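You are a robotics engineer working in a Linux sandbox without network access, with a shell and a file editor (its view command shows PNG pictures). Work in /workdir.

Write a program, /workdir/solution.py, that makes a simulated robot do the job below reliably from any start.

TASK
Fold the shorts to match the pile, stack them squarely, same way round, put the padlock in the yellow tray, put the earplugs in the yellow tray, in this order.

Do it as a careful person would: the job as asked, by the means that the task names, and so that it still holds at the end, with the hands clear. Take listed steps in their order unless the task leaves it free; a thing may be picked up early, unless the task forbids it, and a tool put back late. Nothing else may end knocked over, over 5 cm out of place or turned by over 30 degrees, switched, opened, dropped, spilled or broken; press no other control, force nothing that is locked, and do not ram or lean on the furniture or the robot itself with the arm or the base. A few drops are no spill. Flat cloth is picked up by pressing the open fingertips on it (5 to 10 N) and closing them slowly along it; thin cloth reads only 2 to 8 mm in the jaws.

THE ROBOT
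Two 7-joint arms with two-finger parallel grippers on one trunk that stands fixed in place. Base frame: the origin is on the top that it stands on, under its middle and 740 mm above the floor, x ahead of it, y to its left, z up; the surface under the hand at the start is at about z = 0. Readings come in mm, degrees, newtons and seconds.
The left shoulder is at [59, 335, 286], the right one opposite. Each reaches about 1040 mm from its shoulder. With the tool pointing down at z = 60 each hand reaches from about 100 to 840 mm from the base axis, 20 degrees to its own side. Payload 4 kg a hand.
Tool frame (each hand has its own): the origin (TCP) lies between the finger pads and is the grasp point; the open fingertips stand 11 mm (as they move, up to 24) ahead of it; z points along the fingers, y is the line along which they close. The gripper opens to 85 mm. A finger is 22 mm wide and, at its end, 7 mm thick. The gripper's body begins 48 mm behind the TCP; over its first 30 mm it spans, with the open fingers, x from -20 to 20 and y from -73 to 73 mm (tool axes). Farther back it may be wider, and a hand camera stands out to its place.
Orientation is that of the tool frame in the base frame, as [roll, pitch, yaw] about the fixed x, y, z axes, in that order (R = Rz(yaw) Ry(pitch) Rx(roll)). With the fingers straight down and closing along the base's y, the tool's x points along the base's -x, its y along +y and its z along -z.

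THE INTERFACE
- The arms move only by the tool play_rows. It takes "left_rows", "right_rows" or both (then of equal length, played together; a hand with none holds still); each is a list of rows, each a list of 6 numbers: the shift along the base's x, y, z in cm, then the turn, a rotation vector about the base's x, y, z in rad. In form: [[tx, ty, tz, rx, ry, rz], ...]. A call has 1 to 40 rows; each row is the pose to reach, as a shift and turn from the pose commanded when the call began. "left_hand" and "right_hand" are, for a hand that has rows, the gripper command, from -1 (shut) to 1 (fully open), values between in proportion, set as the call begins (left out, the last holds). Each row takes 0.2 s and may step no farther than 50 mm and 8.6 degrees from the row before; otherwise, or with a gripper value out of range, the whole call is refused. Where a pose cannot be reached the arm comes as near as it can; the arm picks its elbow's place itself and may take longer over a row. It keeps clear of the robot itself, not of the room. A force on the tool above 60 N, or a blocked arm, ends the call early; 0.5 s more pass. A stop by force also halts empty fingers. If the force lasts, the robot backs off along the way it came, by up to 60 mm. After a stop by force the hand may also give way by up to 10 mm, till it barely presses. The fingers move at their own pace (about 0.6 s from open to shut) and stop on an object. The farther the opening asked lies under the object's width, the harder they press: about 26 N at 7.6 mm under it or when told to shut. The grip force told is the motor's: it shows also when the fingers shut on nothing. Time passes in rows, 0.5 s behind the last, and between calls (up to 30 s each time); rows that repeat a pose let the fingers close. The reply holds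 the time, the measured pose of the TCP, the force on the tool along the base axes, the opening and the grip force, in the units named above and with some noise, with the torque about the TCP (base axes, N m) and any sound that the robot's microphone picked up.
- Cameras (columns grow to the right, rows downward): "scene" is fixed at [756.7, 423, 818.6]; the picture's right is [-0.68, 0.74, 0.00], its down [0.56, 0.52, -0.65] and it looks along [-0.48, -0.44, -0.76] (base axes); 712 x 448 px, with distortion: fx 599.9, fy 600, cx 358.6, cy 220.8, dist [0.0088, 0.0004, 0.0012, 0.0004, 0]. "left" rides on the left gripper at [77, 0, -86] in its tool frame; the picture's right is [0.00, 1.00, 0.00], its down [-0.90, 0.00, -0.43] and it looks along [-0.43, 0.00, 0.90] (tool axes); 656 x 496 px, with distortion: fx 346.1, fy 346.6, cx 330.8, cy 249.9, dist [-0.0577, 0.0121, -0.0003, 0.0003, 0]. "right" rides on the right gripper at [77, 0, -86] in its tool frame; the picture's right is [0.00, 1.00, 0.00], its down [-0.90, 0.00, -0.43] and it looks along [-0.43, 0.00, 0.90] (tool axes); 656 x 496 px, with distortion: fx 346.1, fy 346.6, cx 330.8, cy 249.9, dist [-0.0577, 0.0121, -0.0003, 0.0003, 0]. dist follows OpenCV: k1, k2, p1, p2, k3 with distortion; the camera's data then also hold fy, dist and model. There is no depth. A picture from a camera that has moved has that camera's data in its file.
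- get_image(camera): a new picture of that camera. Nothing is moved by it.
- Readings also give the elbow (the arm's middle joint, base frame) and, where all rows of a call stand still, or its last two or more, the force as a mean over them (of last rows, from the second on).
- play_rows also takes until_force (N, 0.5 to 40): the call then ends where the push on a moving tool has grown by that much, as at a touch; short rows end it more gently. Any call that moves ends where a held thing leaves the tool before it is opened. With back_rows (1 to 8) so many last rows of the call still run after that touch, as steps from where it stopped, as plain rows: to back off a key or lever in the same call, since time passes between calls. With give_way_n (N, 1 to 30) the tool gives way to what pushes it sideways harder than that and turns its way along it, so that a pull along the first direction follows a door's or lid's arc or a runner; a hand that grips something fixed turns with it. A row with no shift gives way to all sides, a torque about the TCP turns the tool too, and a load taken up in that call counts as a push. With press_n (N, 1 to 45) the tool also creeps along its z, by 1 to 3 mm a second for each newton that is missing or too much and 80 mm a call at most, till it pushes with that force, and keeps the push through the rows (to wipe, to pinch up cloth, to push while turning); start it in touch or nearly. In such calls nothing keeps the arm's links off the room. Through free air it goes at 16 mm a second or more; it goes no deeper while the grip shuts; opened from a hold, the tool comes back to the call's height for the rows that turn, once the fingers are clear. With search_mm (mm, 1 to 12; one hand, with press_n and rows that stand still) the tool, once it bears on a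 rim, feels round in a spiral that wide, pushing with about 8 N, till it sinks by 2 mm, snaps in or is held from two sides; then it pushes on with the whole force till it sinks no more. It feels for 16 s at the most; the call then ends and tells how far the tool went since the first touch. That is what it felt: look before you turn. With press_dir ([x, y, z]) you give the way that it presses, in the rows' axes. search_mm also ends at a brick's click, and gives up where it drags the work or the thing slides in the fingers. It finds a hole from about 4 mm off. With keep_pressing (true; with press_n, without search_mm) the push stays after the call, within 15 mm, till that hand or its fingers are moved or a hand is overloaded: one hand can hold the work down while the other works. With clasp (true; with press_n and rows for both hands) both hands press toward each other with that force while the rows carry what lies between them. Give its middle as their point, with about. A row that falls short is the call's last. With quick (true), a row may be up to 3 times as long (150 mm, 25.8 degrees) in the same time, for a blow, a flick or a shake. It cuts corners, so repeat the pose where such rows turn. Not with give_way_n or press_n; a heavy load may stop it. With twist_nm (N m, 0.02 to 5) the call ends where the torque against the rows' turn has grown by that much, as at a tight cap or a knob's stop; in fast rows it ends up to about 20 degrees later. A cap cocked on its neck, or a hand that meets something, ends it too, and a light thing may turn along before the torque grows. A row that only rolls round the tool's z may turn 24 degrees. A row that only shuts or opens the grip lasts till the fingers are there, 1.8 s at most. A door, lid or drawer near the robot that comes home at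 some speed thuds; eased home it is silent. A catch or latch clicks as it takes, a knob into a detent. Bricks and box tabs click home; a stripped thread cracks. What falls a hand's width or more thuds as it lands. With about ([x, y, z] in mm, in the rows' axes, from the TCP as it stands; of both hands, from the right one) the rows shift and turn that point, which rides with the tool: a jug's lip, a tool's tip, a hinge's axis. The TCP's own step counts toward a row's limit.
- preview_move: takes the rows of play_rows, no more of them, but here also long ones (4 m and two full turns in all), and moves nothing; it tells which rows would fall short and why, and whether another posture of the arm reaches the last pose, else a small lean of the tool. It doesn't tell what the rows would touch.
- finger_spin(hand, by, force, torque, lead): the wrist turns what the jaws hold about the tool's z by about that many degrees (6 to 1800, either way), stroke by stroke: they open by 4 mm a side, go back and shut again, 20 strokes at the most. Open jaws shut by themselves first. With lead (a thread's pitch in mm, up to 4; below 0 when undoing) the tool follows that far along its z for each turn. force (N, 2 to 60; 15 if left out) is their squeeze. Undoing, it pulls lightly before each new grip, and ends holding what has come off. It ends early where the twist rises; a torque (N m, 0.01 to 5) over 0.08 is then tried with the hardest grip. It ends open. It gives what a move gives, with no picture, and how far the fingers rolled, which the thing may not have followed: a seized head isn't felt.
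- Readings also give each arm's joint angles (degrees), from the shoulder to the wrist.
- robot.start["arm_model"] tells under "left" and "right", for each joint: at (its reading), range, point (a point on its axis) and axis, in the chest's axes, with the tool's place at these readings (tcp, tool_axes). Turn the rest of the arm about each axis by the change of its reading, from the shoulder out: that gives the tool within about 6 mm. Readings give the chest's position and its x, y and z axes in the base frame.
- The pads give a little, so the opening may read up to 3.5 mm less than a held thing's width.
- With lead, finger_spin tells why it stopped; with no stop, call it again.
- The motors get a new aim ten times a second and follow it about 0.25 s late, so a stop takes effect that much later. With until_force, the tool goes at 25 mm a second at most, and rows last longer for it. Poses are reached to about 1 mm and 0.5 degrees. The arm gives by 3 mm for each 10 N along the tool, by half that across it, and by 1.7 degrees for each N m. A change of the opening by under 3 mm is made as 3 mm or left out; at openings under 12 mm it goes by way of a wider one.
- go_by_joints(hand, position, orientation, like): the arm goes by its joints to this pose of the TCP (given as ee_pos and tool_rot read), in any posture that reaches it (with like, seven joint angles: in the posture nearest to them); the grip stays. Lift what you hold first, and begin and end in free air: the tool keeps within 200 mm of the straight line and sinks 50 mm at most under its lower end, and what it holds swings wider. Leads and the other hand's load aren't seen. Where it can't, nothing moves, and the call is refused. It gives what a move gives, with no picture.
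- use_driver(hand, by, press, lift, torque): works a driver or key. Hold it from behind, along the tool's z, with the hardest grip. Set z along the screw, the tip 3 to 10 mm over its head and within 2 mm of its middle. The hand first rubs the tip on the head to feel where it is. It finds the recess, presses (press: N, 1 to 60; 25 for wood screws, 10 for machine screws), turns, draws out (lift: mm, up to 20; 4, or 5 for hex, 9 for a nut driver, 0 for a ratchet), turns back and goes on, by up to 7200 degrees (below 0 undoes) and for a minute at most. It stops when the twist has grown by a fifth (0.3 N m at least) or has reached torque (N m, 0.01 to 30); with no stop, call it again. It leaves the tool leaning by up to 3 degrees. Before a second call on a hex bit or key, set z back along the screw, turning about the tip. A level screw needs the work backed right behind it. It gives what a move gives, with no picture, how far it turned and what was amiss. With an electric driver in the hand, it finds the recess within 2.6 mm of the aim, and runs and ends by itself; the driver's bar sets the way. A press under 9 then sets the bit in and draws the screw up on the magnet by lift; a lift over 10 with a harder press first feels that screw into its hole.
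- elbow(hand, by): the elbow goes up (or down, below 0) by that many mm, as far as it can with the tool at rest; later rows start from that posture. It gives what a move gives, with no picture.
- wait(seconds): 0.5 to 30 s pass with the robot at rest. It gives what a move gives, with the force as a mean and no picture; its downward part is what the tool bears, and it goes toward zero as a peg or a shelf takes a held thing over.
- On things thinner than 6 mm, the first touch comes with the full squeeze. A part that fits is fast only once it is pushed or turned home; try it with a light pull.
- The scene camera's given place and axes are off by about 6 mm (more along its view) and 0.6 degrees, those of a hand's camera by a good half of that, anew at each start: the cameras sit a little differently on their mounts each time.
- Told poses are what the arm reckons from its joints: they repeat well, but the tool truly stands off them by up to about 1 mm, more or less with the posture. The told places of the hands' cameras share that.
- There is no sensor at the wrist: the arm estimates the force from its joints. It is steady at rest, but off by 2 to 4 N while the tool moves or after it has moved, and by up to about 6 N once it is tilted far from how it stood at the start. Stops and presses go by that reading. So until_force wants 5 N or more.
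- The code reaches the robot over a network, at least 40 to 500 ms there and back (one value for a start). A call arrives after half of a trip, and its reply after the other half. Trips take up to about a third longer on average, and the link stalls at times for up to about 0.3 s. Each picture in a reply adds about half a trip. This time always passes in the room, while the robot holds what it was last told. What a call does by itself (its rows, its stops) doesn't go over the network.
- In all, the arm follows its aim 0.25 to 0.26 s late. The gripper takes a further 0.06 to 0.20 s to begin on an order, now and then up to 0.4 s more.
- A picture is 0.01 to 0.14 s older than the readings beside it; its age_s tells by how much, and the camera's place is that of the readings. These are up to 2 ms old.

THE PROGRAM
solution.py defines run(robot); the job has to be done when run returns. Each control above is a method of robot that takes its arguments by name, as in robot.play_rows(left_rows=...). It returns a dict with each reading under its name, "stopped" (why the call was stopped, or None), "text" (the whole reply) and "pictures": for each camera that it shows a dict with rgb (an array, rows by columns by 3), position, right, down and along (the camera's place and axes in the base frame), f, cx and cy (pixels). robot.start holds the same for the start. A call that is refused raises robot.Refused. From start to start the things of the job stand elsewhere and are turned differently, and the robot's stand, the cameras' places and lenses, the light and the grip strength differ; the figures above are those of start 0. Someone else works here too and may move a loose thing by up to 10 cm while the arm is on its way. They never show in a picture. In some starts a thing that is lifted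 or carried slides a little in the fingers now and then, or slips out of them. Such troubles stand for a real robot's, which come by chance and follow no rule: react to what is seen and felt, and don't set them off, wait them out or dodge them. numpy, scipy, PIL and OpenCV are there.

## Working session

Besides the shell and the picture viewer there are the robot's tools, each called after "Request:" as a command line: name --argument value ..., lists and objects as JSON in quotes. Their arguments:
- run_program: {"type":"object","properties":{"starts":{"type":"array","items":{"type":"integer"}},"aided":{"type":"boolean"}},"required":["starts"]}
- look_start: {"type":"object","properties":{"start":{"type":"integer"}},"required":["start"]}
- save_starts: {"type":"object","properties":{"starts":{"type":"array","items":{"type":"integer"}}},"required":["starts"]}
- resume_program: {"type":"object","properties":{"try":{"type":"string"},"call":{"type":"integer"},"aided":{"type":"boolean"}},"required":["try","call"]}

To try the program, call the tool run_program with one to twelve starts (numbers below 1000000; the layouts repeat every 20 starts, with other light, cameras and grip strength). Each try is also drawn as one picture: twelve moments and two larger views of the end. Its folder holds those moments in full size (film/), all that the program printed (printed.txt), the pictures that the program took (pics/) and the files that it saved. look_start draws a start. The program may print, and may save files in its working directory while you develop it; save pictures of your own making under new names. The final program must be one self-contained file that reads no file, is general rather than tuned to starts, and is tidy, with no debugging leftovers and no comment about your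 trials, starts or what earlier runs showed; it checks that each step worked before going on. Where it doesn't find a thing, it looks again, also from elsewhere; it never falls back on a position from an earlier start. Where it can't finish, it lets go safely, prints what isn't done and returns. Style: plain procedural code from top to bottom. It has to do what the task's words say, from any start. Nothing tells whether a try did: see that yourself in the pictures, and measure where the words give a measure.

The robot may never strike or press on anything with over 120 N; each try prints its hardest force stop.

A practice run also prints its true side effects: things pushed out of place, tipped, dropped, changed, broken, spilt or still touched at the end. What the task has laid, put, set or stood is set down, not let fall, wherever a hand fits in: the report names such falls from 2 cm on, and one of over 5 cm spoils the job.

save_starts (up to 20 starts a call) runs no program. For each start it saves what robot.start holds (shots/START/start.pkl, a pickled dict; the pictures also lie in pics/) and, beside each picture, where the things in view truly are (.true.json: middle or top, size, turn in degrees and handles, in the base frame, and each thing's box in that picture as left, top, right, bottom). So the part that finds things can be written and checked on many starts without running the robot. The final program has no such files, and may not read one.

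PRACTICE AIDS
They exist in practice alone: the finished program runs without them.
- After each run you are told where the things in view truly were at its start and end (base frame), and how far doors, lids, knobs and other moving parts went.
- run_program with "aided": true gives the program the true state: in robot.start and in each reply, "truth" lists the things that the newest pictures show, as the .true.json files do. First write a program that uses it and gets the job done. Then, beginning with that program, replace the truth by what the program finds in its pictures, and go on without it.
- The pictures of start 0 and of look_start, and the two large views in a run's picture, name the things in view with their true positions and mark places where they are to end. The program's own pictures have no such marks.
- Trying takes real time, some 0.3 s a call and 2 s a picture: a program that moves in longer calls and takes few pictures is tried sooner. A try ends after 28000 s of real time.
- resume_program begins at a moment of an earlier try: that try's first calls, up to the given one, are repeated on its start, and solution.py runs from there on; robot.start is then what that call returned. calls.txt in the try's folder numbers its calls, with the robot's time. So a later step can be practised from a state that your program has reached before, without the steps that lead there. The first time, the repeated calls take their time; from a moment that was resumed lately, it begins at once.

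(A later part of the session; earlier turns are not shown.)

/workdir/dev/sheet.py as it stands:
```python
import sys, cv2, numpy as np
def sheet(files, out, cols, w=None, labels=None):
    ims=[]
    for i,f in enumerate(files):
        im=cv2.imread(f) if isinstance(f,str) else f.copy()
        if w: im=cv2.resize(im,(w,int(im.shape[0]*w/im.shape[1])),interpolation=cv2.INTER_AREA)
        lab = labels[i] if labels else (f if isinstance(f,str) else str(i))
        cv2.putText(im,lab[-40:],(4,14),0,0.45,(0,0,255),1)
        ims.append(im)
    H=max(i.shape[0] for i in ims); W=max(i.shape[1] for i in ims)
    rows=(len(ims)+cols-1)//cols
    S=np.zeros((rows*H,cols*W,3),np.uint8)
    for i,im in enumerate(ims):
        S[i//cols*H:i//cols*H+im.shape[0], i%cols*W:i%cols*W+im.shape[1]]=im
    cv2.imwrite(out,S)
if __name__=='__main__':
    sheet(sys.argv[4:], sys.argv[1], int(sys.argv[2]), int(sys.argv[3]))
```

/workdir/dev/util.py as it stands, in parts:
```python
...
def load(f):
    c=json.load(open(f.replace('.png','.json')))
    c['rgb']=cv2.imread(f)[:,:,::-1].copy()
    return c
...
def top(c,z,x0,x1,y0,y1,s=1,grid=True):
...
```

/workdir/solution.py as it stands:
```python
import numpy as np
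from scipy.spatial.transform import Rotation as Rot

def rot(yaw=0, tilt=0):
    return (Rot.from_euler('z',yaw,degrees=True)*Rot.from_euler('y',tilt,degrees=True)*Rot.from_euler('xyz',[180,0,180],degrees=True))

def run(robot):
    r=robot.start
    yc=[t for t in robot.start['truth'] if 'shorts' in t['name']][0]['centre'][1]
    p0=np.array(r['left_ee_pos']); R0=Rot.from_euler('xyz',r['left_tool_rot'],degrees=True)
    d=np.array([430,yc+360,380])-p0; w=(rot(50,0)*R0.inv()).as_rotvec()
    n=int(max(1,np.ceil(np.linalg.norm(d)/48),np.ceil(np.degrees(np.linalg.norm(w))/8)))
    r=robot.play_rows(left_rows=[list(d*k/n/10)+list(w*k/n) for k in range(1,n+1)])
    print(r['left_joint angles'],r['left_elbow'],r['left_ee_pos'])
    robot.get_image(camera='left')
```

Request:
run_program --starts '[1,2,3,4,5,6,7,9,10]' --aided true

```text
start 1: the program ran to its end; ended at 4 s after 2 calls; force stops 0; side effects: none; picture: runs/005_start1/film.png
truly, at the start (base frame, mm): blue work shorts middle [372.0, 295.0, 3.0], its own corners (two of the hem, then the upper outer ends) [[610.0, -22.0, 7.0], [610.0, 612.0, 7.0], [130.0, 493.0, 7.0], [131.0, 100.0, 11.0]], the middle of its top edge [130.0, 295.0, 2.0], 100% lying open; padlock middle [513.0, -129.0, 9.0], turned -68.0 degrees; issue tray top [380.0, -95.0, 4.0], turned 90.0 degrees; earplugs middle [514.0, -240.0, 10.0], turned -52.0 degrees; yellow tray middle [380.0, -95.0, 13.0], turned 90.0 degrees
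truly, at the end (base frame, mm): blue work shorts middle [372.0, 295.0, 3.0], its own corners (two of the hem, then the upper outer ends) [[610.0, -22.0, 7.0], [610.0, 612.0, 7.0], [130.0, 493.0, 7.0], [131.0, 100.0, 11.0]], the middle of its top edge [130.0, 295.0, 2.0], 100% lying open; padlock middle [513.0, -129.0, 9.0], turned -68.0 degrees; issue tray top [380.0, -95.0, 4.0], turned 90.0 degrees; earplugs middle [514.0, -240.0, 10.0], turned -52.0 degrees; yellow tray middle [380.0, -95.0, 13.0], turned 90.0 degrees; folded blue shorts middle [428.0, 823.0, 24.0], turned 108.0 degrees; folded blue shorts middle [431.0, 830.0, 8.0], turned 105.0 degrees
[-63.6, 31.1, -45.2, 59.3, 21.8, 97.2, 155.8] [148.0, 524.7, 647.9] [431.0, 654.1, 380.2]

start 2: the program ran to its end; ended at 3 s after 2 calls; force stops 0; side effects: none; picture: runs/005_start2/film.png
truly, at the start (base frame, mm): blue work shorts middle [372.0, 295.0, 3.0], its own corners (two of the hem, then the upper outer ends) [[610.0, -22.0, 7.0], [610.0, 612.0, 7.0], [130.0, 493.0, 7.0], [131.0, 100.0, 11.0]], the middle of its top edge [130.0, 295.0, 2.0], 100% lying open; padlock middle [536.0, -213.0, 9.0], turned -64.0 degrees; issue tray top [380.0, -95.0, 4.0], turned 90.0 degrees; earplugs middle [570.0, -129.0, 10.0], turned 12.0 degrees; yellow tray middle [380.0, -95.0, 13.0], turned 90.0 degrees
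truly, at the end (base frame, mm): blue work shorts middle [372.0, 295.0, 3.0], its own corners (two of the hem, then the upper outer ends) [[610.0, -22.0, 7.0], [610.0, 612.0, 7.0], [130.0, 493.0, 7.0], [131.0, 100.0, 11.0]], the middle of its top edge [130.0, 295.0, 2.0], 100% lying open; padlock middle [536.0, -213.0, 9.0], turned -64.0 degrees; issue tray top [380.0, -95.0, 4.0], turned 90.0 degrees; earplugs middle [570.0, -129.0, 10.0], turned 12.0 degrees; yellow tray middle [380.0, -95.0, 13.0], turned 90.0 degrees; folded blue shorts middle [421.0, 806.0, 24.0], turned 92.0 degrees; folded blue shorts middle [427.0, 813.0, 8.0], turned 89.0 degrees
[-57.5, 28.1, -30.1, 59.7, 13.6, 95.4, 161.5] [159.9, 498.1, 659.0] [429.3, 655.7, 380.1]

start 3: the program ran to its end; ended at 3 s after 2 calls; force stops 0; side effects: none; picture: runs/005_start3/film.png
truly, at the start (base frame, mm): blue work shorts middle [372.0, 195.0, 3.0], its own corners (two of the hem, then the upper outer ends) [[610.0, -122.0, 7.0], [610.0, 512.0, 7.0], [130.0, 393.0, 7.0], [131.0, 0.0, 11.0]], the middle of its top edge [130.0, 195.0, 2.0], 100% lying open; padlock middle [544.0, -240.0, 9.0], turned 69.0 degrees; issue tray top [380.0, -195.0, 4.0], turned 90.0 degrees; earplugs middle [541.0, -174.0, 10.0], turned 86.0 degrees; yellow tray middle [380.0, -195.0, 13.0], turned 90.0 degrees
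truly, at the end (base frame, mm): blue work shorts middle [372.0, 195.0, 3.0], its own corners (two of the hem, then the upper outer ends) [[610.0, -122.0, 7.0], [610.0, 512.0, 7.0], [130.0, 393.0, 7.0], [131.0, 0.0, 11.0]], the middle of its top edge [130.0, 195.0, 2.0], 100% lying open; padlock middle [544.0, -240.0, 9.0], turned 69.0 degrees; issue tray top [380.0, -195.0, 4.0], turned 90.0 degrees; earplugs middle [541.0, -174.0, 10.0], turned 86.0 degrees; yellow tray middle [380.0, -195.0, 13.0], turned 90.0 degrees; folded blue shorts middle [393.0, 731.0, 24.0], turned 69.0 degrees; folded blue shorts middle [400.0, 735.0, 8.0], turned 66.0 degrees
[-38.1, 16.9, -9.6, 73.2, 2.9, 90.3, 159.0] [152.2, 409.0, 689.1] [429.7, 555.9, 380.2]

start 4: the program ran to its end; ended at 4 s after 2 calls; force stops 0; side effects: none; picture: runs/005_start4/film.png
truly, at the start (base frame, mm): blue work shorts middle [372.0, 145.0, 3.0], its own corners (two of the hem, then the upper outer ends) [[610.0, -172.0, 7.0], [610.0, 462.0, 7.0], [130.0, 343.0, 7.0], [131.0, -50.0, 11.0]], the middle of its top edge [130.0, 145.0, 2.0], 100% lying open; padlock middle [522.0, -288.0, 9.0], turned -1.0 degrees; issue tray top [380.0, -245.0, 4.0], turned 90.0 degrees; earplugs middle [591.0, -358.0, 10.0], turned 145.0 degrees; yellow tray middle [380.0, -245.0, 13.0], turned 90.0 degrees
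truly, at the end (base frame, mm): blue work shorts middle [372.0, 145.0, 3.0], its own corners (two of the hem, then the upper outer ends) [[610.0, -172.0, 7.0], [610.0, 462.0, 7.0], [130.0, 343.0, 7.0], [131.0, -50.0, 11.0]], the middle of its top edge [130.0, 145.0, 2.0], 100% lying open; padlock middle [522.0, -288.0, 9.0], turned -1.0 degrees; issue tray top [380.0, -245.0, 4.0], turned 90.0 degrees; earplugs middle [591.0, -358.0, 10.0], turned 145.0 degrees; yellow tray middle [380.0, -245.0, 13.0], turned 90.0 degrees; folded blue shorts middle [463.0, 675.0, 24.0], turned 91.0 degrees; folded blue shorts middle [469.0, 681.0, 8.0], turned 89.0 degrees
[-24.9, 13.0, 0.7, 78.1, -0.3, 88.9, 155.7] [143.9, 374.8, 696.0] [430.8, 503.7, 380.5]

start 5: the program ran to its end; ended at 4 s after 2 calls; force stops 0; side effects: none; picture: runs/005_start5/film.png
truly, at the start (base frame, mm): blue work shorts middle [372.0, 245.0, 3.0], its own corners (two of the hem, then the upper outer ends) [[610.0, -72.0, 7.0], [610.0, 562.0, 7.0], [130.0, 443.0, 7.0], [131.0, 50.0, 11.0]], the middle of its top edge [130.0, 245.0, 2.0], 100% lying open; padlock middle [594.0, -205.0, 9.0], turned 94.0 degrees; issue tray top [380.0, -145.0, 4.0], turned 90.0 degrees; earplugs middle [500.0, -172.0, 10.0], turned 18.0 degrees; yellow tray middle [380.0, -145.0, 13.0], turned 90.0 degrees
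truly, at the end (base frame, mm): blue work shorts middle [372.0, 245.0, 3.0], its own corners (two of the hem, then the upper outer ends) [[610.0, -72.0, 7.0], [610.0, 562.0, 7.0], [130.0, 443.0, 7.0], [131.0, 50.0, 11.0]], the middle of its top edge [130.0, 245.0, 2.0], 100% lying open; padlock middle [594.0, -205.0, 9.0], turned 94.0 degrees; issue tray top [380.0, -145.0, 4.0], turned 90.0 degrees; earplugs middle [500.0, -172.0, 10.0], turned 18.0 degrees; yellow tray middle [380.0, -145.0, 13.0], turned 90.0 degrees; folded blue shorts middle [471.0, 753.0, 24.0], turned 92.0 degrees; folded blue shorts middle [476.0, 759.0, 8.0], turned 90.0 degrees
[-42.0, 20.8, -8.5, 67.5, 3.1, 91.9, 164.1] [166.9, 433.8, 679.0] [430.6, 604.6, 380.7]

start 6: the program ran to its end; ended at 3 s after 2 calls; force stops 0; side effects: none; picture: runs/005_start6/film.png
truly, at the start (base frame, mm): blue work shorts middle [372.0, 195.0, 3.0], its own corners (two of the hem, then the upper outer ends) [[610.0, -122.0, 7.0], [610.0, 512.0, 7.0], [130.0, 393.0, 7.0], [131.0, 0.0, 11.0]], the middle of its top edge [130.0, 195.0, 2.0], 100% lying open; padlock middle [532.0, -194.0, 9.0], turned 55.0 degrees; issue tray top [380.0, -195.0, 4.0], turned 90.0 degrees; earplugs middle [611.0, -229.0, 10.0], turned 0.0 degrees; yellow tray middle [380.0, -195.0, 13.0], turned 90.0 degrees
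truly, at the end (base frame, mm): blue work shorts middle [372.0, 195.0, 3.0], its own corners (two of the hem, then the upper outer ends) [[610.0, -122.0, 7.0], [610.0, 512.0, 7.0], [130.0, 393.0, 7.0], [131.0, 0.0, 11.0]], the middle of its top edge [130.0, 195.0, 2.0], 100% lying open; padlock middle [532.0, -194.0, 9.0], turned 55.0 degrees; issue tray top [380.0, -195.0, 4.0], turned 90.0 degrees; earplugs middle [611.0, -229.0, 10.0], turned 0.0 degrees; yellow tray middle [380.0, -195.0, 13.0], turned 90.0 degrees; folded blue shorts middle [351.0, 728.0, 24.0], turned 78.0 degrees; folded blue shorts middle [358.0, 732.0, 8.0], turned 76.0 degrees
[-35.6, 16.5, -6.0, 73.5, 1.6, 89.9, 159.9] [153.9, 403.8, 689.0] [430.7, 554.0, 380.3]

start 7: the program ran to its end; ended at 3 s after 2 calls; force stops 0; side effects: none; picture: runs/005_start7/film.png
truly, at the start (base frame, mm): blue work shorts middle [372.0, 295.0, 3.0], its own corners (two of the hem, then the upper outer ends) [[610.0, -22.0, 7.0], [610.0, 612.0, 7.0], [130.0, 493.0, 7.0], [131.0, 100.0, 11.0]], the middle of its top edge [130.0, 295.0, 2.0], 100% lying open; padlock middle [563.0, -235.0, 9.0], turned 135.0 degrees; issue tray top [380.0, -95.0, 4.0], turned 90.0 degrees; earplugs middle [583.0, -117.0, 10.0], turned 100.0 degrees; yellow tray middle [380.0, -95.0, 13.0], turned 90.0 degrees
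truly, at the end (base frame, mm): blue work shorts middle [372.0, 295.0, 3.0], its own corners (two of the hem, then the upper outer ends) [[610.0, -22.0, 7.0], [610.0, 612.0, 7.0], [130.0, 493.0, 7.0], [131.0, 100.0, 11.0]], the middle of its top edge [130.0, 295.0, 2.0], 100% lying open; padlock middle [563.0, -235.0, 9.0], turned 135.0 degrees; issue tray top [380.0, -95.0, 4.0], turned 90.0 degrees; earplugs middle [583.0, -117.0, 10.0], turned 100.0 degrees; yellow tray middle [380.0, -95.0, 13.0], turned 90.0 degrees; folded blue shorts middle [339.0, 823.0, 24.0], turned 107.0 degrees; folded blue shorts middle [342.0, 831.0, 8.0], turned 105.0 degrees
[-67.6, 33.6, -54.5, 59.0, 26.7, 98.8, 152.8] [140.0, 544.0, 639.1] [429.4, 655.9, 380.6]

start 9: the program ran to its end; ended at 3 s after 2 calls; force stops 0; side effects: none; picture: runs/005_start9/film.png
truly, at the start (base frame, mm): blue work shorts middle [372.0, 195.0, 3.0], its own corners (two of the hem, then the upper outer ends) [[610.0, -122.0, 7.0], [610.0, 512.0, 7.0], [130.0, 393.0, 7.0], [131.0, 0.0, 11.0]], the middle of its top edge [130.0, 195.0, 2.0], 100% lying open; padlock middle [591.0, -268.0, 9.0], turned -6.0 degrees; issue tray top [380.0, -195.0, 4.0], turned 90.0 degrees; earplugs middle [514.0, -188.0, 10.0], turned -129.0 degrees; yellow tray middle [380.0, -195.0, 13.0], turned 90.0 degrees
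truly, at the end (base frame, mm): blue work shorts middle [372.0, 195.0, 3.0], its own corners (two of the hem, then the upper outer ends) [[610.0, -122.0, 7.0], [610.0, 512.0, 7.0], [130.0, 393.0, 7.0], [131.0, 0.0, 11.0]], the middle of its top edge [130.0, 195.0, 2.0], 100% lying open; padlock middle [591.0, -268.0, 9.0], turned -6.0 degrees; issue tray top [380.0, -195.0, 4.0], turned 90.0 degrees; earplugs middle [514.0, -188.0, 10.0], turned -129.0 degrees; yellow tray middle [380.0, -195.0, 13.0], turned 90.0 degrees; folded blue shorts middle [376.0, 732.0, 24.0], turned 74.0 degrees; folded blue shorts middle [383.0, 737.0, 8.0], turned 71.0 degrees
[-43.5, 17.4, -17.6, 73.2, 5.3, 90.1, 156.6] [146.0, 419.0, 688.0] [429.4, 555.3, 380.2]

start 10: the program ran to its end; ended at 3 s after 2 calls; force stops 0; side effects: none; picture: runs/005_start10/film.png
truly, at the start (base frame, mm): blue work shorts middle [372.0, 195.0, 3.0], its own corners (two of the hem, then the upper outer ends) [[610.0, -122.0, 7.0], [610.0, 512.0, 7.0], [130.0, 393.0, 7.0], [131.0, 0.0, 11.0]], the middle of its top edge [130.0, 195.0, 2.0], 100% lying open; padlock middle [580.0, -224.0, 9.0], turned 19.0 degrees; issue tray top [380.0, -195.0, 4.0], turned 90.0 degrees; earplugs middle [495.0, -201.0, 10.0], turned -168.0 degrees; yellow tray middle [380.0, -195.0, 13.0], turned 90.0 degrees
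truly, at the end (base frame, mm): blue work shorts middle [372.0, 195.0, 3.0], its own corners (two of the hem, then the upper outer ends) [[610.0, -122.0, 7.0], [610.0, 512.0, 7.0], [130.0, 393.0, 7.0], [131.0, 0.0, 11.0]], the middle of its top edge [130.0, 195.0, 2.0], 100% lying open; padlock middle [580.0, -224.0, 9.0], turned 19.0 degrees; issue tray top [380.0, -195.0, 4.0], turned 90.0 degrees; earplugs middle [495.0, -201.0, 10.0], turned -168.0 degrees; yellow tray middle [380.0, -195.0, 13.0], turned 90.0 degrees; folded blue shorts middle [452.0, 695.0, 24.0], turned 90.0 degrees; folded blue shorts middle [458.0, 701.0, 8.0], turned 87.0 degrees
[-37.7, 16.8, -8.5, 73.2, 2.2, 90.2, 159.4] [152.1, 408.0, 689.1] [429.2, 556.2, 380.4]
```

Request:
run_program --starts '[11,12,13,14,15,16,17,18,19]' --aided true

```text
start 11: the program ran to its end; ended at 4 s after 2 calls; force stops 0; side effects: none; picture: runs/006_start11/film.png
truly, at the start (base frame, mm): blue work shorts middle [372.0, 195.0, 3.0], its own corners (two of the hem, then the upper outer ends) [[610.0, -122.0, 7.0], [610.0, 512.0, 7.0], [130.0, 393.0, 7.0], [131.0, 0.0, 11.0]], the middle of its top edge [130.0, 195.0, 2.0], 100% lying open; padlock middle [555.0, -269.0, 9.0], turned -85.0 degrees; issue tray top [380.0, -195.0, 4.0], turned 90.0 degrees; earplugs middle [562.0, -195.0, 10.0], turned 31.0 degrees; yellow tray middle [380.0, -195.0, 13.0], turned 90.0 degrees
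truly, at the end (base frame, mm): blue work shorts middle [372.0, 195.0, 3.0], its own corners (two of the hem, then the upper outer ends) [[610.0, -122.0, 7.0], [610.0, 512.0, 7.0], [130.0, 393.0, 7.0], [131.0, 0.0, 11.0]], the middle of its top edge [130.0, 195.0, 2.0], 100% lying open; padlock middle [555.0, -269.0, 9.0], turned -85.0 degrees; issue tray top [380.0, -195.0, 4.0], turned 90.0 degrees; earplugs middle [562.0, -195.0, 10.0], turned 31.0 degrees; yellow tray middle [380.0, -195.0, 13.0], turned 90.0 degrees; folded blue shorts middle [439.0, 716.0, 24.0], turned 108.0 degrees; folded blue shorts middle [443.0, 724.0, 8.0], turned 106.0 degrees
[-31.8, 16.5, -0.4, 73.5, 0.1, 90.0, 161.4] [157.9, 397.2, 688.9] [430.1, 555.4, 380.0]

start 12: the program ran to its end; ended at 4 s after 2 calls; force stops 0; side effects: none; picture: runs/006_start12/film.png
truly, at the start (base frame, mm): blue work shorts middle [372.0, 295.0, 3.0], its own corners (two of the hem, then the upper outer ends) [[610.0, -22.0, 7.0], [610.0, 612.0, 7.0], [130.0, 493.0, 7.0], [131.0, 100.0, 11.0]], the middle of its top edge [130.0, 295.0, 2.0], 100% lying open; padlock middle [554.0, -108.0, 9.0], turned 1.0 degrees; issue tray top [380.0, -95.0, 4.0], turned 90.0 degrees; earplugs middle [403.0, -260.0, 10.0], turned 161.0 degrees; yellow tray middle [380.0, -95.0, 13.0], turned 90.0 degrees
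truly, at the end (base frame, mm): blue work shorts middle [372.0, 295.0, 3.0], its own corners (two of the hem, then the upper outer ends) [[610.0, -22.0, 7.0], [610.0, 612.0, 7.0], [130.0, 493.0, 7.0], [131.0, 100.0, 11.0]], the middle of its top edge [130.0, 295.0, 2.0], 100% lying open; padlock middle [554.0, -108.0, 9.0], turned 1.0 degrees; issue tray top [380.0, -95.0, 4.0], turned 90.0 degrees; earplugs middle [403.0, -260.0, 10.0], turned 161.0 degrees; yellow tray middle [380.0, -95.0, 13.0], turned 90.0 degrees; folded blue shorts middle [387.0, 784.0, 24.0], turned 93.0 degrees; folded blue shorts middle [392.0, 791.0, 8.0], turned 91.0 degrees
[-64.6, 31.2, -46.7, 59.8, 22.3, 96.9, 155.3] [144.9, 526.1, 648.1] [430.7, 654.1, 380.0]

start 13: the program ran to its end; ended at 3 s after 2 calls; force stops 0; side effects: none; picture: runs/006_start13/film.png
truly, at the start (base frame, mm): blue work shorts middle [372.0, 195.0, 3.0], its own corners (two of the hem, then the upper outer ends) [[610.0, -122.0, 7.0], [610.0, 512.0, 7.0], [130.0, 393.0, 7.0], [131.0, 0.0, 11.0]], the middle of its top edge [130.0, 195.0, 2.0], 100% lying open; padlock middle [520.0, -165.0, 9.0], turned -173.0 degrees; issue tray top [380.0, -195.0, 4.0], turned 90.0 degrees; earplugs middle [576.0, -249.0, 10.0], turned 38.0 degrees; yellow tray middle [380.0, -195.0, 13.0], turned 90.0 degrees
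truly, at the end (base frame, mm): blue work shorts middle [372.0, 195.0, 3.0], its own corners (two of the hem, then the upper outer ends) [[610.0, -122.0, 7.0], [610.0, 512.0, 7.0], [130.0, 393.0, 7.0], [131.0, 0.0, 11.0]], the middle of its top edge [130.0, 195.0, 2.0], 100% lying open; padlock middle [520.0, -165.0, 9.0], turned -173.0 degrees; issue tray top [380.0, -195.0, 4.0], turned 90.0 degrees; earplugs middle [576.0, -249.0, 10.0], turned 38.0 degrees; yellow tray middle [380.0, -195.0, 13.0], turned 90.0 degrees; folded blue shorts middle [361.0, 693.0, 24.0], turned 98.0 degrees; folded blue shorts middle [366.0, 700.0, 8.0], turned 96.0 degrees
[-30.8, 16.2, 0.9, 73.8, -0.2, 89.8, 161.7] [158.2, 395.1, 689.9] [429.9, 554.9, 380.1]

start 14: the program ran to its end; ended at 3 s after 2 calls; force stops 0; side effects: none; picture: runs/006_start14/film.png
truly, at the start (base frame, mm): blue work shorts middle [372.0, 295.0, 3.0], its own corners (two of the hem, then the upper outer ends) [[610.0, -22.0, 7.0], [610.0, 612.0, 7.0], [130.0, 493.0, 7.0], [131.0, 100.0, 11.0]], the middle of its top edge [130.0, 295.0, 2.0], 100% lying open; padlock middle [514.0, -76.0, 9.0], turned 47.0 degrees; issue tray top [380.0, -95.0, 4.0], turned 90.0 degrees; earplugs middle [589.0, -198.0, 10.0], turned 44.0 degrees; yellow tray middle [380.0, -95.0, 13.0], turned 90.0 degrees
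truly, at the end (base frame, mm): blue work shorts middle [372.0, 295.0, 3.0], its own corners (two of the hem, then the upper outer ends) [[610.0, -22.0, 7.0], [610.0, 612.0, 7.0], [130.0, 493.0, 7.0], [131.0, 100.0, 11.0]], the middle of its top edge [130.0, 295.0, 2.0], 100% lying open; padlock middle [514.0, -76.0, 9.0], turned 47.0 degrees; issue tray top [380.0, -95.0, 4.0], turned 90.0 degrees; earplugs middle [589.0, -198.0, 10.0], turned 44.0 degrees; yellow tray middle [380.0, -95.0, 13.0], turned 90.0 degrees; folded blue shorts middle [397.0, 779.0, 24.0], turned 97.0 degrees; folded blue shorts middle [401.0, 786.0, 8.0], turned 94.0 degrees
[-40.3, 25.1, 1.8, 60.7, -0.8, 94.2, 171.9] [193.0, 450.0, 667.1] [430.8, 653.9, 380.2]

start 15: the program ran to its end; ended at 4 s after 2 calls; force stops 0; side effects: none; picture: runs/006_start15/film.png
truly, at the start (base frame, mm): blue work shorts middle [372.0, 295.0, 3.0], its own corners (two of the hem, then the upper outer ends) [[610.0, -22.0, 7.0], [610.0, 612.0, 7.0], [130.0, 493.0, 7.0], [131.0, 100.0, 11.0]], the middle of its top edge [130.0, 295.0, 2.0], 100% lying open; padlock middle [510.0, -99.0, 9.0], turned 86.0 degrees; issue tray top [380.0, -95.0, 4.0], turned 90.0 degrees; earplugs middle [495.0, -232.0, 10.0], turned -135.0 degrees; yellow tray middle [380.0, -95.0, 13.0], turned 90.0 degrees
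truly, at the end (base frame, mm): blue work shorts middle [372.0, 295.0, 3.0], its own corners (two of the hem, then the upper outer ends) [[610.0, -22.0, 7.0], [610.0, 612.0, 7.0], [130.0, 493.0, 7.0], [131.0, 100.0, 11.0]], the middle of its top edge [130.0, 295.0, 2.0], 100% lying open; padlock middle [510.0, -99.0, 9.0], turned 86.0 degrees; issue tray top [380.0, -95.0, 4.0], turned 90.0 degrees; earplugs middle [495.0, -232.0, 10.0], turned -135.0 degrees; yellow tray middle [380.0, -95.0, 13.0], turned 90.0 degrees; folded blue shorts middle [431.0, 793.0, 24.0], turned 94.0 degrees; folded blue shorts middle [436.0, 800.0, 8.0], turned 92.0 degrees
[-70.5, 37.6, -67.1, 59.0, 35.0, 101.9, 146.8] [135.2, 571.1, 623.0] [430.8, 653.4, 381.2]

start 16: the program ran to its end; ended at 4 s after 2 calls; force stops 0; side effects: none; picture: runs/006_start16/film.png
truly, at the start (base frame, mm): blue work shorts middle [372.0, 295.0, 3.0], its own corners (two of the hem, then the upper outer ends) [[610.0, -22.0, 7.0], [610.0, 612.0, 7.0], [130.0, 493.0, 7.0], [131.0, 100.0, 11.0]], the middle of its top edge [130.0, 295.0, 2.0], 100% lying open; padlock middle [524.0, -200.0, 9.0], turned -96.0 degrees; issue tray top [380.0, -95.0, 4.0], turned 90.0 degrees; earplugs middle [592.0, -117.0, 10.0], turned 100.0 degrees; yellow tray middle [380.0, -95.0, 13.0], turned 90.0 degrees
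truly, at the end (base frame, mm): blue work shorts middle [372.0, 295.0, 3.0], its own corners (two of the hem, then the upper outer ends) [[610.0, -22.0, 7.0], [610.0, 612.0, 7.0], [130.0, 493.0, 7.0], [131.0, 100.0, 11.0]], the middle of its top edge [130.0, 295.0, 2.0], 100% lying open; padlock middle [524.0, -200.0, 9.0], turned -96.0 degrees; issue tray top [380.0, -95.0, 4.0], turned 90.0 degrees; earplugs middle [592.0, -117.0, 10.0], turned 100.0 degrees; yellow tray middle [380.0, -95.0, 13.0], turned 90.0 degrees; folded blue shorts middle [391.0, 809.0, 24.0], turned 98.0 degrees; folded blue shorts middle [396.0, 815.0, 8.0], turned 95.0 degrees
[-61.9, 29.9, -40.5, 59.6, 19.2, 96.3, 157.5] [151.0, 515.0, 652.9] [430.5, 654.8, 380.5]

start 17: the program ran to its end; ended at 4 s after 2 calls; force stops 0; side effects: none; picture: runs/006_start17/film.png
truly, at the start (base frame, mm): blue work shorts middle [372.0, 195.0, 3.0], its own corners (two of the hem, then the upper outer ends) [[610.0, -122.0, 7.0], [610.0, 512.0, 7.0], [130.0, 393.0, 7.0], [131.0, 0.0, 11.0]], the middle of its top edge [130.0, 195.0, 2.0], 100% lying open; padlock middle [524.0, -198.0, 9.0], turned -12.0 degrees; issue tray top [380.0, -195.0, 4.0], turned 90.0 degrees; earplugs middle [606.0, -202.0, 10.0], turned -118.0 degrees; yellow tray middle [380.0, -195.0, 13.0], turned 90.0 degrees
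truly, at the end (base frame, mm): blue work shorts middle [372.0, 195.0, 3.0], its own corners (two of the hem, then the upper outer ends) [[610.0, -122.0, 7.0], [610.0, 512.0, 7.0], [130.0, 393.0, 7.0], [131.0, 0.0, 11.0]], the middle of its top edge [130.0, 195.0, 2.0], 100% lying open; padlock middle [524.0, -198.0, 9.0], turned -12.0 degrees; issue tray top [380.0, -195.0, 4.0], turned 90.0 degrees; earplugs middle [606.0, -202.0, 10.0], turned -118.0 degrees; yellow tray middle [380.0, -195.0, 13.0], turned 90.0 degrees; folded blue shorts middle [437.0, 727.0, 24.0], turned 110.0 degrees; folded blue shorts middle [440.0, 735.0, 8.0], turned 108.0 degrees
[-43.2, 17.3, -17.4, 73.4, 5.2, 90.0, 156.5] [145.9, 418.0, 687.9] [430.1, 553.7, 379.6]

start 18: the program ran to its end; ended at 4 s after 2 calls; force stops 0; side effects: none; picture: runs/006_start18/film.png
truly, at the start (base frame, mm): blue work shorts middle [372.0, 295.0, 3.0], its own corners (two of the hem, then the upper outer ends) [[610.0, -22.0, 7.0], [610.0, 612.0, 7.0], [130.0, 493.0, 7.0], [131.0, 100.0, 11.0]], the middle of its top edge [130.0, 295.0, 2.0], 100% lying open; padlock middle [546.0, -60.0, 9.0], turned 103.0 degrees; issue tray top [380.0, -95.0, 4.0], turned 90.0 degrees; earplugs middle [472.0, -255.0, 10.0], turned 173.0 degrees; yellow tray middle [380.0, -95.0, 13.0], turned 90.0 degrees
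truly, at the end (base frame, mm): blue work shorts middle [372.0, 295.0, 3.0], its own corners (two of the hem, then the upper outer ends) [[610.0, -22.0, 7.0], [610.0, 612.0, 7.0], [130.0, 493.0, 7.0], [131.0, 100.0, 11.0]], the middle of its top edge [130.0, 295.0, 2.0], 100% lying open; padlock middle [546.0, -60.0, 9.0], turned 103.0 degrees; issue tray top [380.0, -95.0, 4.0], turned 90.0 degrees; earplugs middle [472.0, -255.0, 10.0], turned 173.0 degrees; yellow tray middle [380.0, -95.0, 13.0], turned 90.0 degrees; folded blue shorts middle [383.0, 833.0, 24.0], turned 102.0 degrees; folded blue shorts middle [387.0, 840.0, 8.0], turned 99.0 degrees
[-65.6, 32.2, -49.8, 59.4, 24.2, 97.8, 154.0] [144.0, 534.0, 643.9] [431.2, 654.0, 380.0]

start 19: the program ran to its end; ended at 4 s after 2 calls; force stops 0; side effects: none; picture: runs/006_start19/film.png
truly, at the start (base frame, mm): blue work shorts middle [372.0, 295.0, 3.0], its own corners (two of the hem, then the upper outer ends) [[610.0, -22.0, 7.0], [610.0, 612.0, 7.0], [130.0, 493.0, 7.0], [131.0, 100.0, 11.0]], the middle of its top edge [130.0, 295.0, 2.0], 100% lying open; padlock middle [513.0, -200.0, 9.0], turned -44.0 degrees; issue tray top [380.0, -95.0, 4.0], turned 90.0 degrees; earplugs middle [518.0, -95.0, 10.0], turned -21.0 degrees; yellow tray middle [380.0, -95.0, 13.0], turned 90.0 degrees
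truly, at the end (base frame, mm): blue work shorts middle [372.0, 295.0, 3.0], its own corners (two of the hem, then the upper outer ends) [[610.0, -22.0, 7.0], [610.0, 612.0, 7.0], [130.0, 493.0, 7.0], [131.0, 100.0, 11.0]], the middle of its top edge [130.0, 295.0, 2.0], 100% lying open; padlock middle [513.0, -200.0, 9.0], turned -44.0 degrees; issue tray top [380.0, -95.0, 4.0], turned 90.0 degrees; earplugs middle [518.0, -95.0, 10.0], turned -21.0 degrees; yellow tray middle [380.0, -95.0, 13.0], turned 90.0 degrees; folded blue shorts middle [392.0, 800.0, 24.0], turned 95.0 degrees; folded blue shorts middle [397.0, 806.0, 8.0], turned 93.0 degrees
[-69.8, 36.1, -63.1, 59.3, 32.2, 100.4, 148.5] [136.1, 561.0, 629.0] [431.0, 653.8, 380.7]
```

```bash
cd /workdir/dev; python3 - <<'E'
from util import *
from sheet import sheet
import glob
fs=sorted(glob.glob('../runs/00[56]_start*/pics/002_left.png'),key=lambda f:int(f.split('start')[1].split('/')[0]))
sheet([top(load(f),24,150,700,380,1080,.55) for f in fs],'s.jpg',5,labels=[f.split('/')[2] for f in fs])
E
```

```text
(no output)
```

View /workdir/dev/s.jpg

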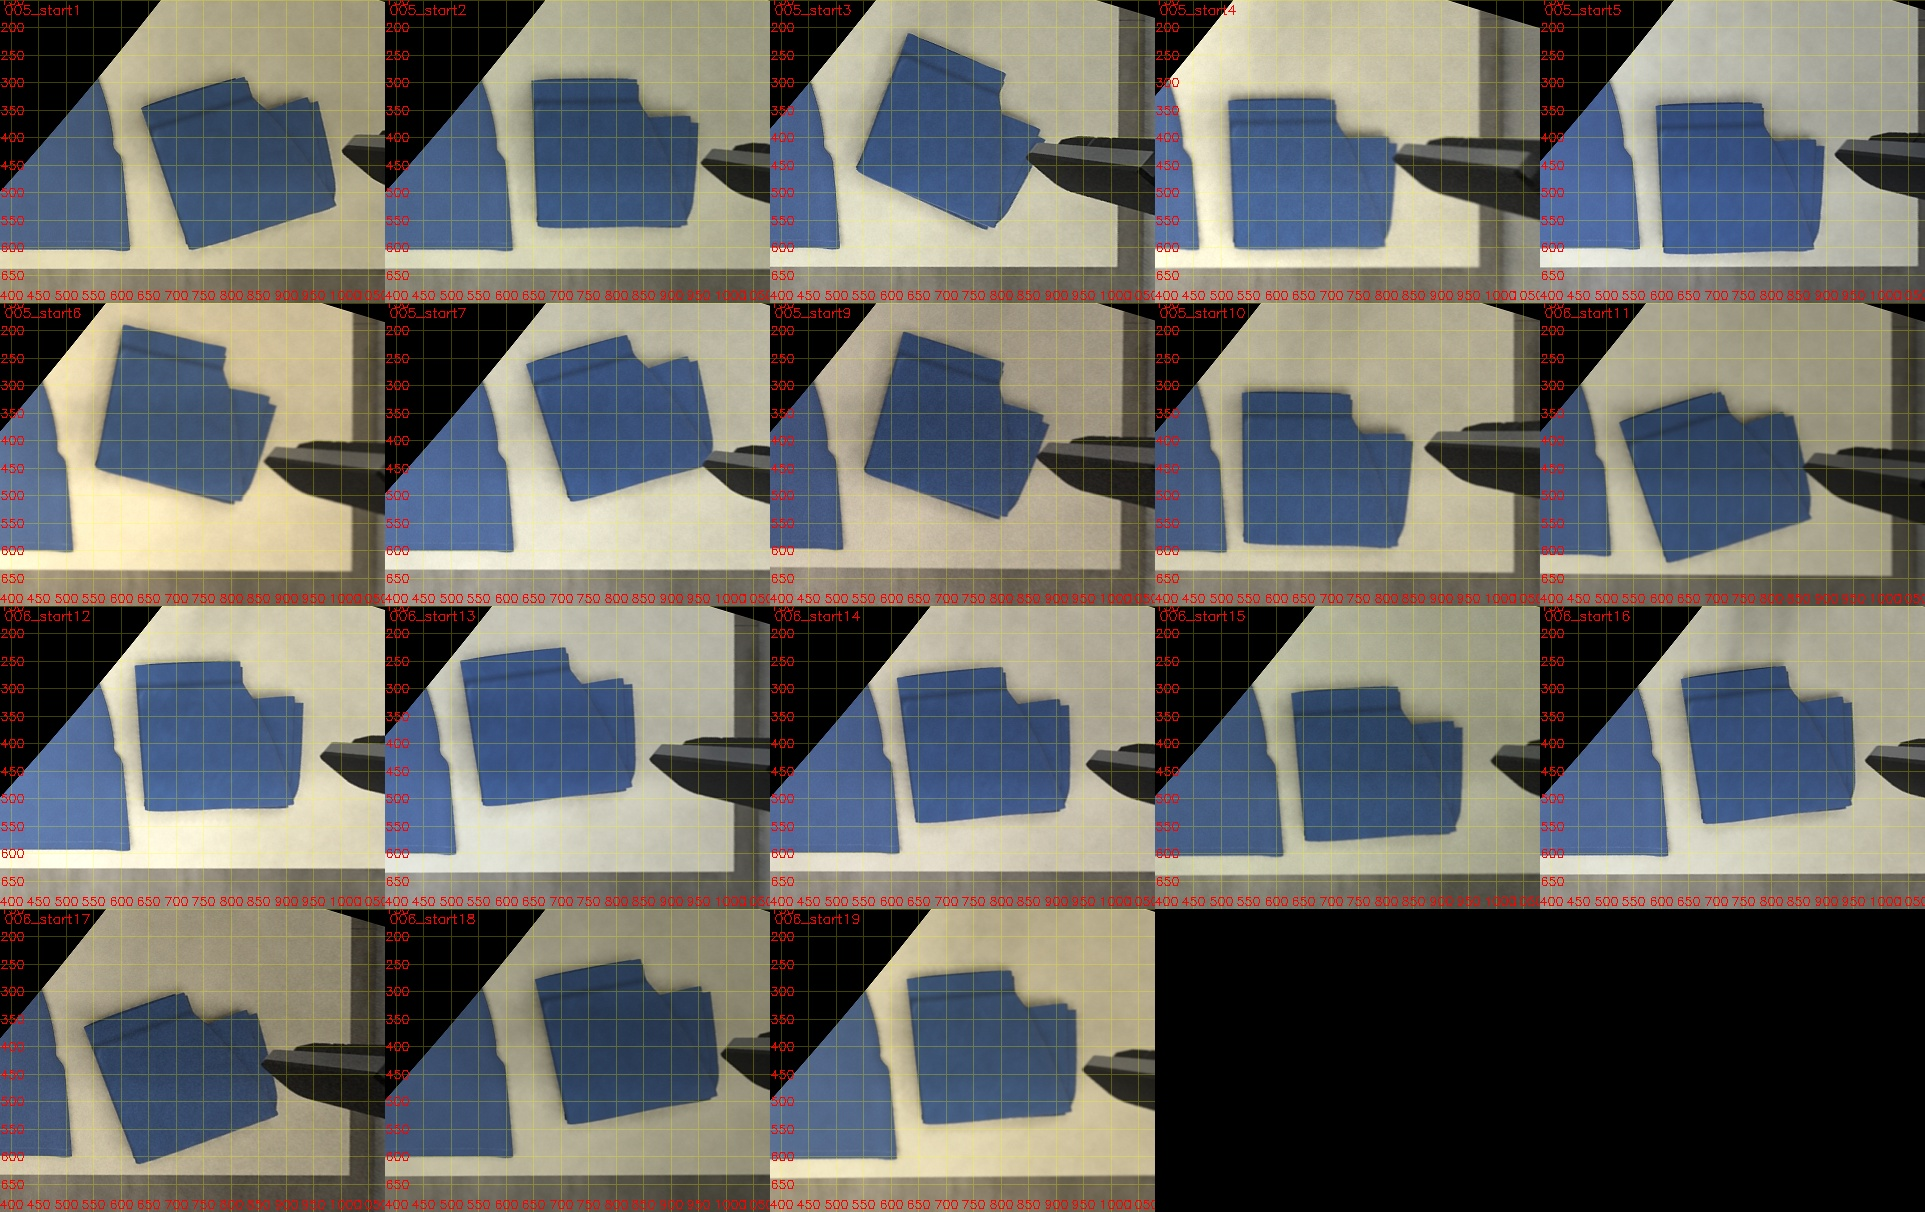

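```bash
cd /workdir; cat > dev/lib.py <<'E'
import numpy as np, time
from scipy.spatial.transform import Rotation as Rot, Slerp
DOWN=Rot.from_euler('xyz',[180,0,180],degrees=True)
S={}
def tool(yaw=0,lean=0,toward=0):
    t=np.radians(toward)
    return Rot.from_rotvec(np.radians(lean)*np.array([np.sin(t),-np.cos(t),0]))*Rot.from_euler('z',yaw,degrees=True)*DOWN
def init(robot):
    S['robot']=robot; S['r']=robot.start; S['n']=0
def pose(h):
    r=S['r']; return np.array(r[h+'_ee_pos'],float),Rot.from_euler('xyz',r[h+'_tool_rot'],degrees=True)
KNOWN=('t:','left_','right_','chest','left joints','right joints')
def note(r,tag,hands):
    S['r']=r; S['n']+=1
    s=' | '.join(f"{h[0]} p{r[h+'_ee_pos']} F{r[h+'_force']} o{r[h+'_opening']} g{r[h+'_gripper_force']} j{[int(round(a)) for a in r[h+'_joint angles']]} e{[int(a) for a in r[h+'_elbow']]}" for h in hands)
    extra=[l for l in r['text'].split('\n') if not l.startswith(KNOWN)]
    print(f"#{S['n']} t{r['t']} {tag} {s}",*extra)
    return r
def play(rows,tag='',**kw):
    return note(S['robot'].play_rows(**{h+'_rows':v for h,v in rows.items()},**kw),tag,list(rows))
def path(step=40,turn=7,tag='',grip=None,kw={},**ways):
    """ways: hand -> list of (p,R), equal length"""
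    cur={h:pose(h) for h in ways}; dense={h:[] for h in ways}
    for i in range(len(next(iter(ways.values())))):
        n=1
        for h in ways:
            p,R=ways[h][i]; R=cur[h][1] if R is None else R
            n=max(n,int(np.ceil(np.linalg.norm(np.array(p)-cur[h][0])/step)),int(np.ceil(np.degrees((R*cur[h][1].inv()).magnitude())/turn)))
        for h in ways:
            p,R=ways[h][i]; p=np.array(p,float); p0,R0=cur[h]; R=R0 if R is None else R; w=(R*R0.inv()).as_rotvec()
            dense[h]+=[(p0+(p-p0)*k/n,Rot.from_rotvec(w*k/n)*R0) for k in range(1,n+1)]
            cur[h]=(p,R)
    N=len(next(iter(dense.values())))
    for a in range(0,N,40):
        rows={}
        for h in ways:
            p0,R0=pose(h)
            rows[h]=[[float(v) for v in np.r_[(p-p0)/10,(R*R0.inv()).as_rotvec()]] for p,R in dense[h][a:a+40]]
        g={h+'_hand':float(v/42.5-1) for h,v in (grip or {}).items()}
        r=play(rows,tag,**g,**kw)
        if r['stopped']: break
    return r
def go(h,p,R=None,grip=None,**kw):
    return path(**{h:[(p,R)]},grip=None if grip is None else {h:grip},**kw)
def still(hands,n=1,grip=None,tag='',**kw):
    g={} if grip is None else {h+'_hand':float(grip/42.5-1) for h in hands}
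    return play({h:[[0.]*6]*n for h in hands},tag,**g,**kw)
def pic(*cams):
    for c in cams:
        r=S['robot'].get_image(camera=c); S['n']+=1
        print(f"#{S['n']} pic {c}")
    return r
def truth(r=None,name='work shorts'):
    r=r or S['r']
    return [t for t in r.get('truth',[]) if name in t['name']]
def show(r=None):
    for t in truth(r): print('   TRUTH',{k:t[k] for k in('centre','own_corners','top_z','neck','lies_open') if k in t})
def joints(h,p,R,like=None):
    kw={} if like is None else {'like':[float(a) for a in like]}
    return note(S['robot'].go_by_joints(hand=h,position=[float(a) for a in p],orientation=[float(a) for a in R.as_euler('xyz',degrees=True)],**kw),'joints',[h])
def elbow(h,by):
    return note(S['robot'].elbow(hand=h,by=by),'elbow',[h])
E
cat > dev/mk.sh <<'E'
#!/bin/bash
cat /workdir/dev/lib.py $@ > /workdir/solution.py; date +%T
E
chmod +x dev/mk.sh
cat > dev/e1.py <<'E'
def pinch(h,xy,R,op,force=7):
    go(h,[*xy,60],R,grip=op)
    go(h,[*xy,10],R,step=10,kw=dict(until_force=5),tag='touch')
    still([h],3,press_n=force,tag='press')
    pic(h)
    for o in np.linspace(op,0,4)[1:]:
        still([h],2,grip=o,press_n=force,tag='close')
    pic(h)
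def run(robot):
    init(robot)
    yc=truth()[0]['centre'][1]
    t0=time.time()
    go('right',[520,-120,150],tool(90,25,90))
    pinch('left',(570,yc+260),tool(0),45)
    go('left',[560,yc+250,60],step=15); pic('left')
    go('left',[520,yc+200,160],step=25); show(pic('left','right','scene'))
    go('left',[570,yc+260,28],step=25); still(['left'],2,grip=45); go('left',[570,yc+260,120]); show(pic('left','scene'))
    pinch('left',(380,yc+140),tool(90),60)
    go('left',[380,yc+140,100],step=20); pic('left','right')
    go('left',[380,yc+140,250],step=20); show(pic('left','right','scene'))
    print(time.time()-t0)
E
dev/mk.sh dev/e1.py; python3 -c "
import json
for t in json.load(open('/workdir/shots/0/pics/000_left.true.json'))['things'][:1]: print(t)"; grep -o "{'name': 'folded[^}]*}" runs/004_start8/printed.txt | sort -u
```

```text
18:25:30
{'name': 'blue work shorts', 'centre': [372.0, 295.0, 3.0], 'corners': [[130.0, 493.0, 7.0], [131.0, 100.0, 11.0], [610.0, -22.0, 7.0], [610.0, 612.0, 7.0]], 'top_z': 19.0, 'own_corners': [[610.0, -22.0, 7.0], [610.0, 612.0, 7.0], [130.0, 493.0, 7.0], [131.0, 100.0, 11.0]], 'lies_open': 1.0, 'neck': [130.0, 295.0, 2.0], 'box': [149, -11, 669, 320]}
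{'name': 'folded blue shorts', 'centre': [387.0, 636.0, 24.0], 'size': [317.0, 278.0, 16.0], 'yaw': 88.0, 'tilt': 0, 'foot_top_z': [16.0, 32.0]}
{'name': 'folded blue shorts', 'centre': [392.0, 642.0, 8.0], 'size': [317.0, 278.0, 16.0], 'yaw': 86.0, 'tilt': 0, 'foot_top_z': [0.0, 16.0]}
```

Request:
run_program --starts '[8]' --aided true

```text
start 8: the program ran to its end; ended at 50 s after 35 calls; force stops 0; side effects: crew shorts is still touched; picture: runs/007_start8/film.png
truly, at the start (base frame, mm): blue work shorts middle [372.0, 95.0, 3.0], its own corners (two of the hem, then the upper outer ends) [[610.0, -222.0, 7.0], [610.0, 412.0, 7.0], [130.0, 293.0, 7.0], [131.0, -100.0, 11.0]], the middle of its top edge [130.0, 95.0, 2.0], 100% lying open; padlock middle [612.0, -283.0, 9.0], turned -137.0 degrees; issue tray top [380.0, -295.0, 4.0], turned 90.0 degrees; earplugs middle [512.0, -266.0, 10.0], turned 79.0 degrees; yellow tray middle [380.0, -295.0, 13.0], turned 90.0 degrees
truly, at the end (base frame, mm): blue work shorts middle [377.0, 154.0, 70.0], its own corners (two of the hem, then the upper outer ends) [[613.0, -88.0, 3.0], [441.0, 330.0, 1.0], [387.0, 315.0, 21.0], [158.0, 43.0, 15.0]], the middle of its top edge [245.0, 206.0, 2.0], 50% lying open; padlock middle [612.0, -283.0, 9.0], turned -137.0 degrees; earplugs middle [512.0, -266.0, 10.0], turned 79.0 degrees; yellow tray middle [380.0, -295.0, 13.0], turned 90.0 degrees; folded blue shorts middle [387.0, 636.0, 24.0], turned 88.0 degrees
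 26, 44, 162] e[364, 427, 561]
#9 pic left
#10 t20.7  l p[558.7, 346.8, 56.7] F[-0.3, 1.3, -0.4] o5.3 g10.2 j[-17, 46, -25, 94, 25, 46, 161] e[344, 423, 581]
#11 pic left
#12 t22.6  l p[520.1, 295.5, 159.8] F[0.0, 1.8, -1.1] o5.3 g10.0 j[-16, 33, -30, 96, 20, 57, 158] e[277, 397, 639]
#13 pic left
#14 pic right
#15 pic scene
   TRUTH {'centre': [370.0, 95.0, 15.0], 'own_corners': [[607.0, -222.0, 5.0], [559.0, 309.0, 92.0], [133.0, 295.0, 5.0], [136.0, -95.0, 10.0]], 'top_z': 151.0, 'neck': [136.0, 99.0, 2.0], 'lies_open': 0.92}
#16 t25.2  l p[570.3, 354.1, 29.1] F[-1.1, -0.8, 3.5] o5.3 g10.6 j[-17, 50, -24, 92, 26, 44, 162] e[361, 429, 561]
#17 t26.7  l p[570.0, 354.7, 27.8] F[1.0, -0.1, 0.8] o45.2 g0.2 j[-17, 50, -24, 92, 27, 44, 162] e[361, 429, 561]
#18 t28.1  l p[570.4, 356.0, 120.7] F[1.2, 0.6, 0.7] o45.2 g0.1 j[-20, 42, -29, 88, 23, 56, 165] e[318, 430, 601]
#19 pic left
#20 pic scene
   TRUTH {'centre': [375.0, 99.0, 3.0], 'own_corners': [[607.0, -222.0, 5.0], [598.0, 341.0, 1.0], [135.0, 297.0, 5.0], [136.0, -95.0, 10.0]], 'top_z': 24.0, 'neck': [136.0, 100.0, 2.0], 'lies_open': 0.99}
#21 t31.7  l p[380.6, 234.3, 59.3] F[1.4, 1.5, 0.4] o60.0 g0.1 j[15, 29, -2, 126, 2, 25, 71] e[258, 281, 654]
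#22 t34.3 touch l p[379.9, 234.4, 21.4] F[-0.8, 1.7, 2.7] o60.4 g0.2 j[15, 35, -2, 128, 3, 18, 70] e[294, 271, 631] stopped in row 5 (left hand): the force on the tool changed by as much as was asked; the commanded pose now lies on the row's line, as far along as the tool got
#23 t35.5 press l p[379.9, 234.4, 21.0] F[-1.2, 1.8, 6.8] o60.4 g1.4 j[15, 35, -2, 128, 3, 17, 70] e[294, 271, 631]
#24 pic left
#25 t37.6 close l p[380.1, 234.3, 25.1] F[0.3, -0.6, 6.0] o39.1 g2.3 j[15, 34, -2, 128, 3, 18, 70] e[290, 274, 632]
#26 t39.2 close l p[381.0, 234.0, 26.9] F[1.3, 0.7, 6.8] o20.1 g1.0 j[14, 34, -2, 128, 3, 18, 71] e[289, 277, 634]
#27 t45.1 close l p[381.5, 233.8, 27.2] F[2.3, 0.3, 6.3] o4.2 g9.8 j[15, 34, -2, 128, 3, 18, 70] e[289, 275, 635]
#28 pic left
#29 t46.7  l p[377.9, 235.5, 97.4] F[-0.2, 0.2, -1.2] o4.2 g9.7 j[13, 23, -4, 125, 3, 32, 71] e[222, 298, 673]
#30 pic left
#31 pic right
#32 t49.4  l p[380.2, 235.9, 249.9] F[0.7, 1.0, -2.1] o4.2 g9.6 j[11, 8, -6, 110, 1, 63, 73] e[115, 325, 703]
#33 pic left
#34 pic right
#35 pic scene
   TRUTH {'centre': [377.0, 154.0, 70.0], 'own_corners': [[613.0, -88.0, 3.0], [441.0, 330.0, 1.0], [388.0, 315.0, 20.0], [158.0, 43.0, 15.0]], 'top_z': 247.0, 'neck': [245.0, 206.0, 2.0], 'lies_open': 0.5}
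254.18367791175842
```

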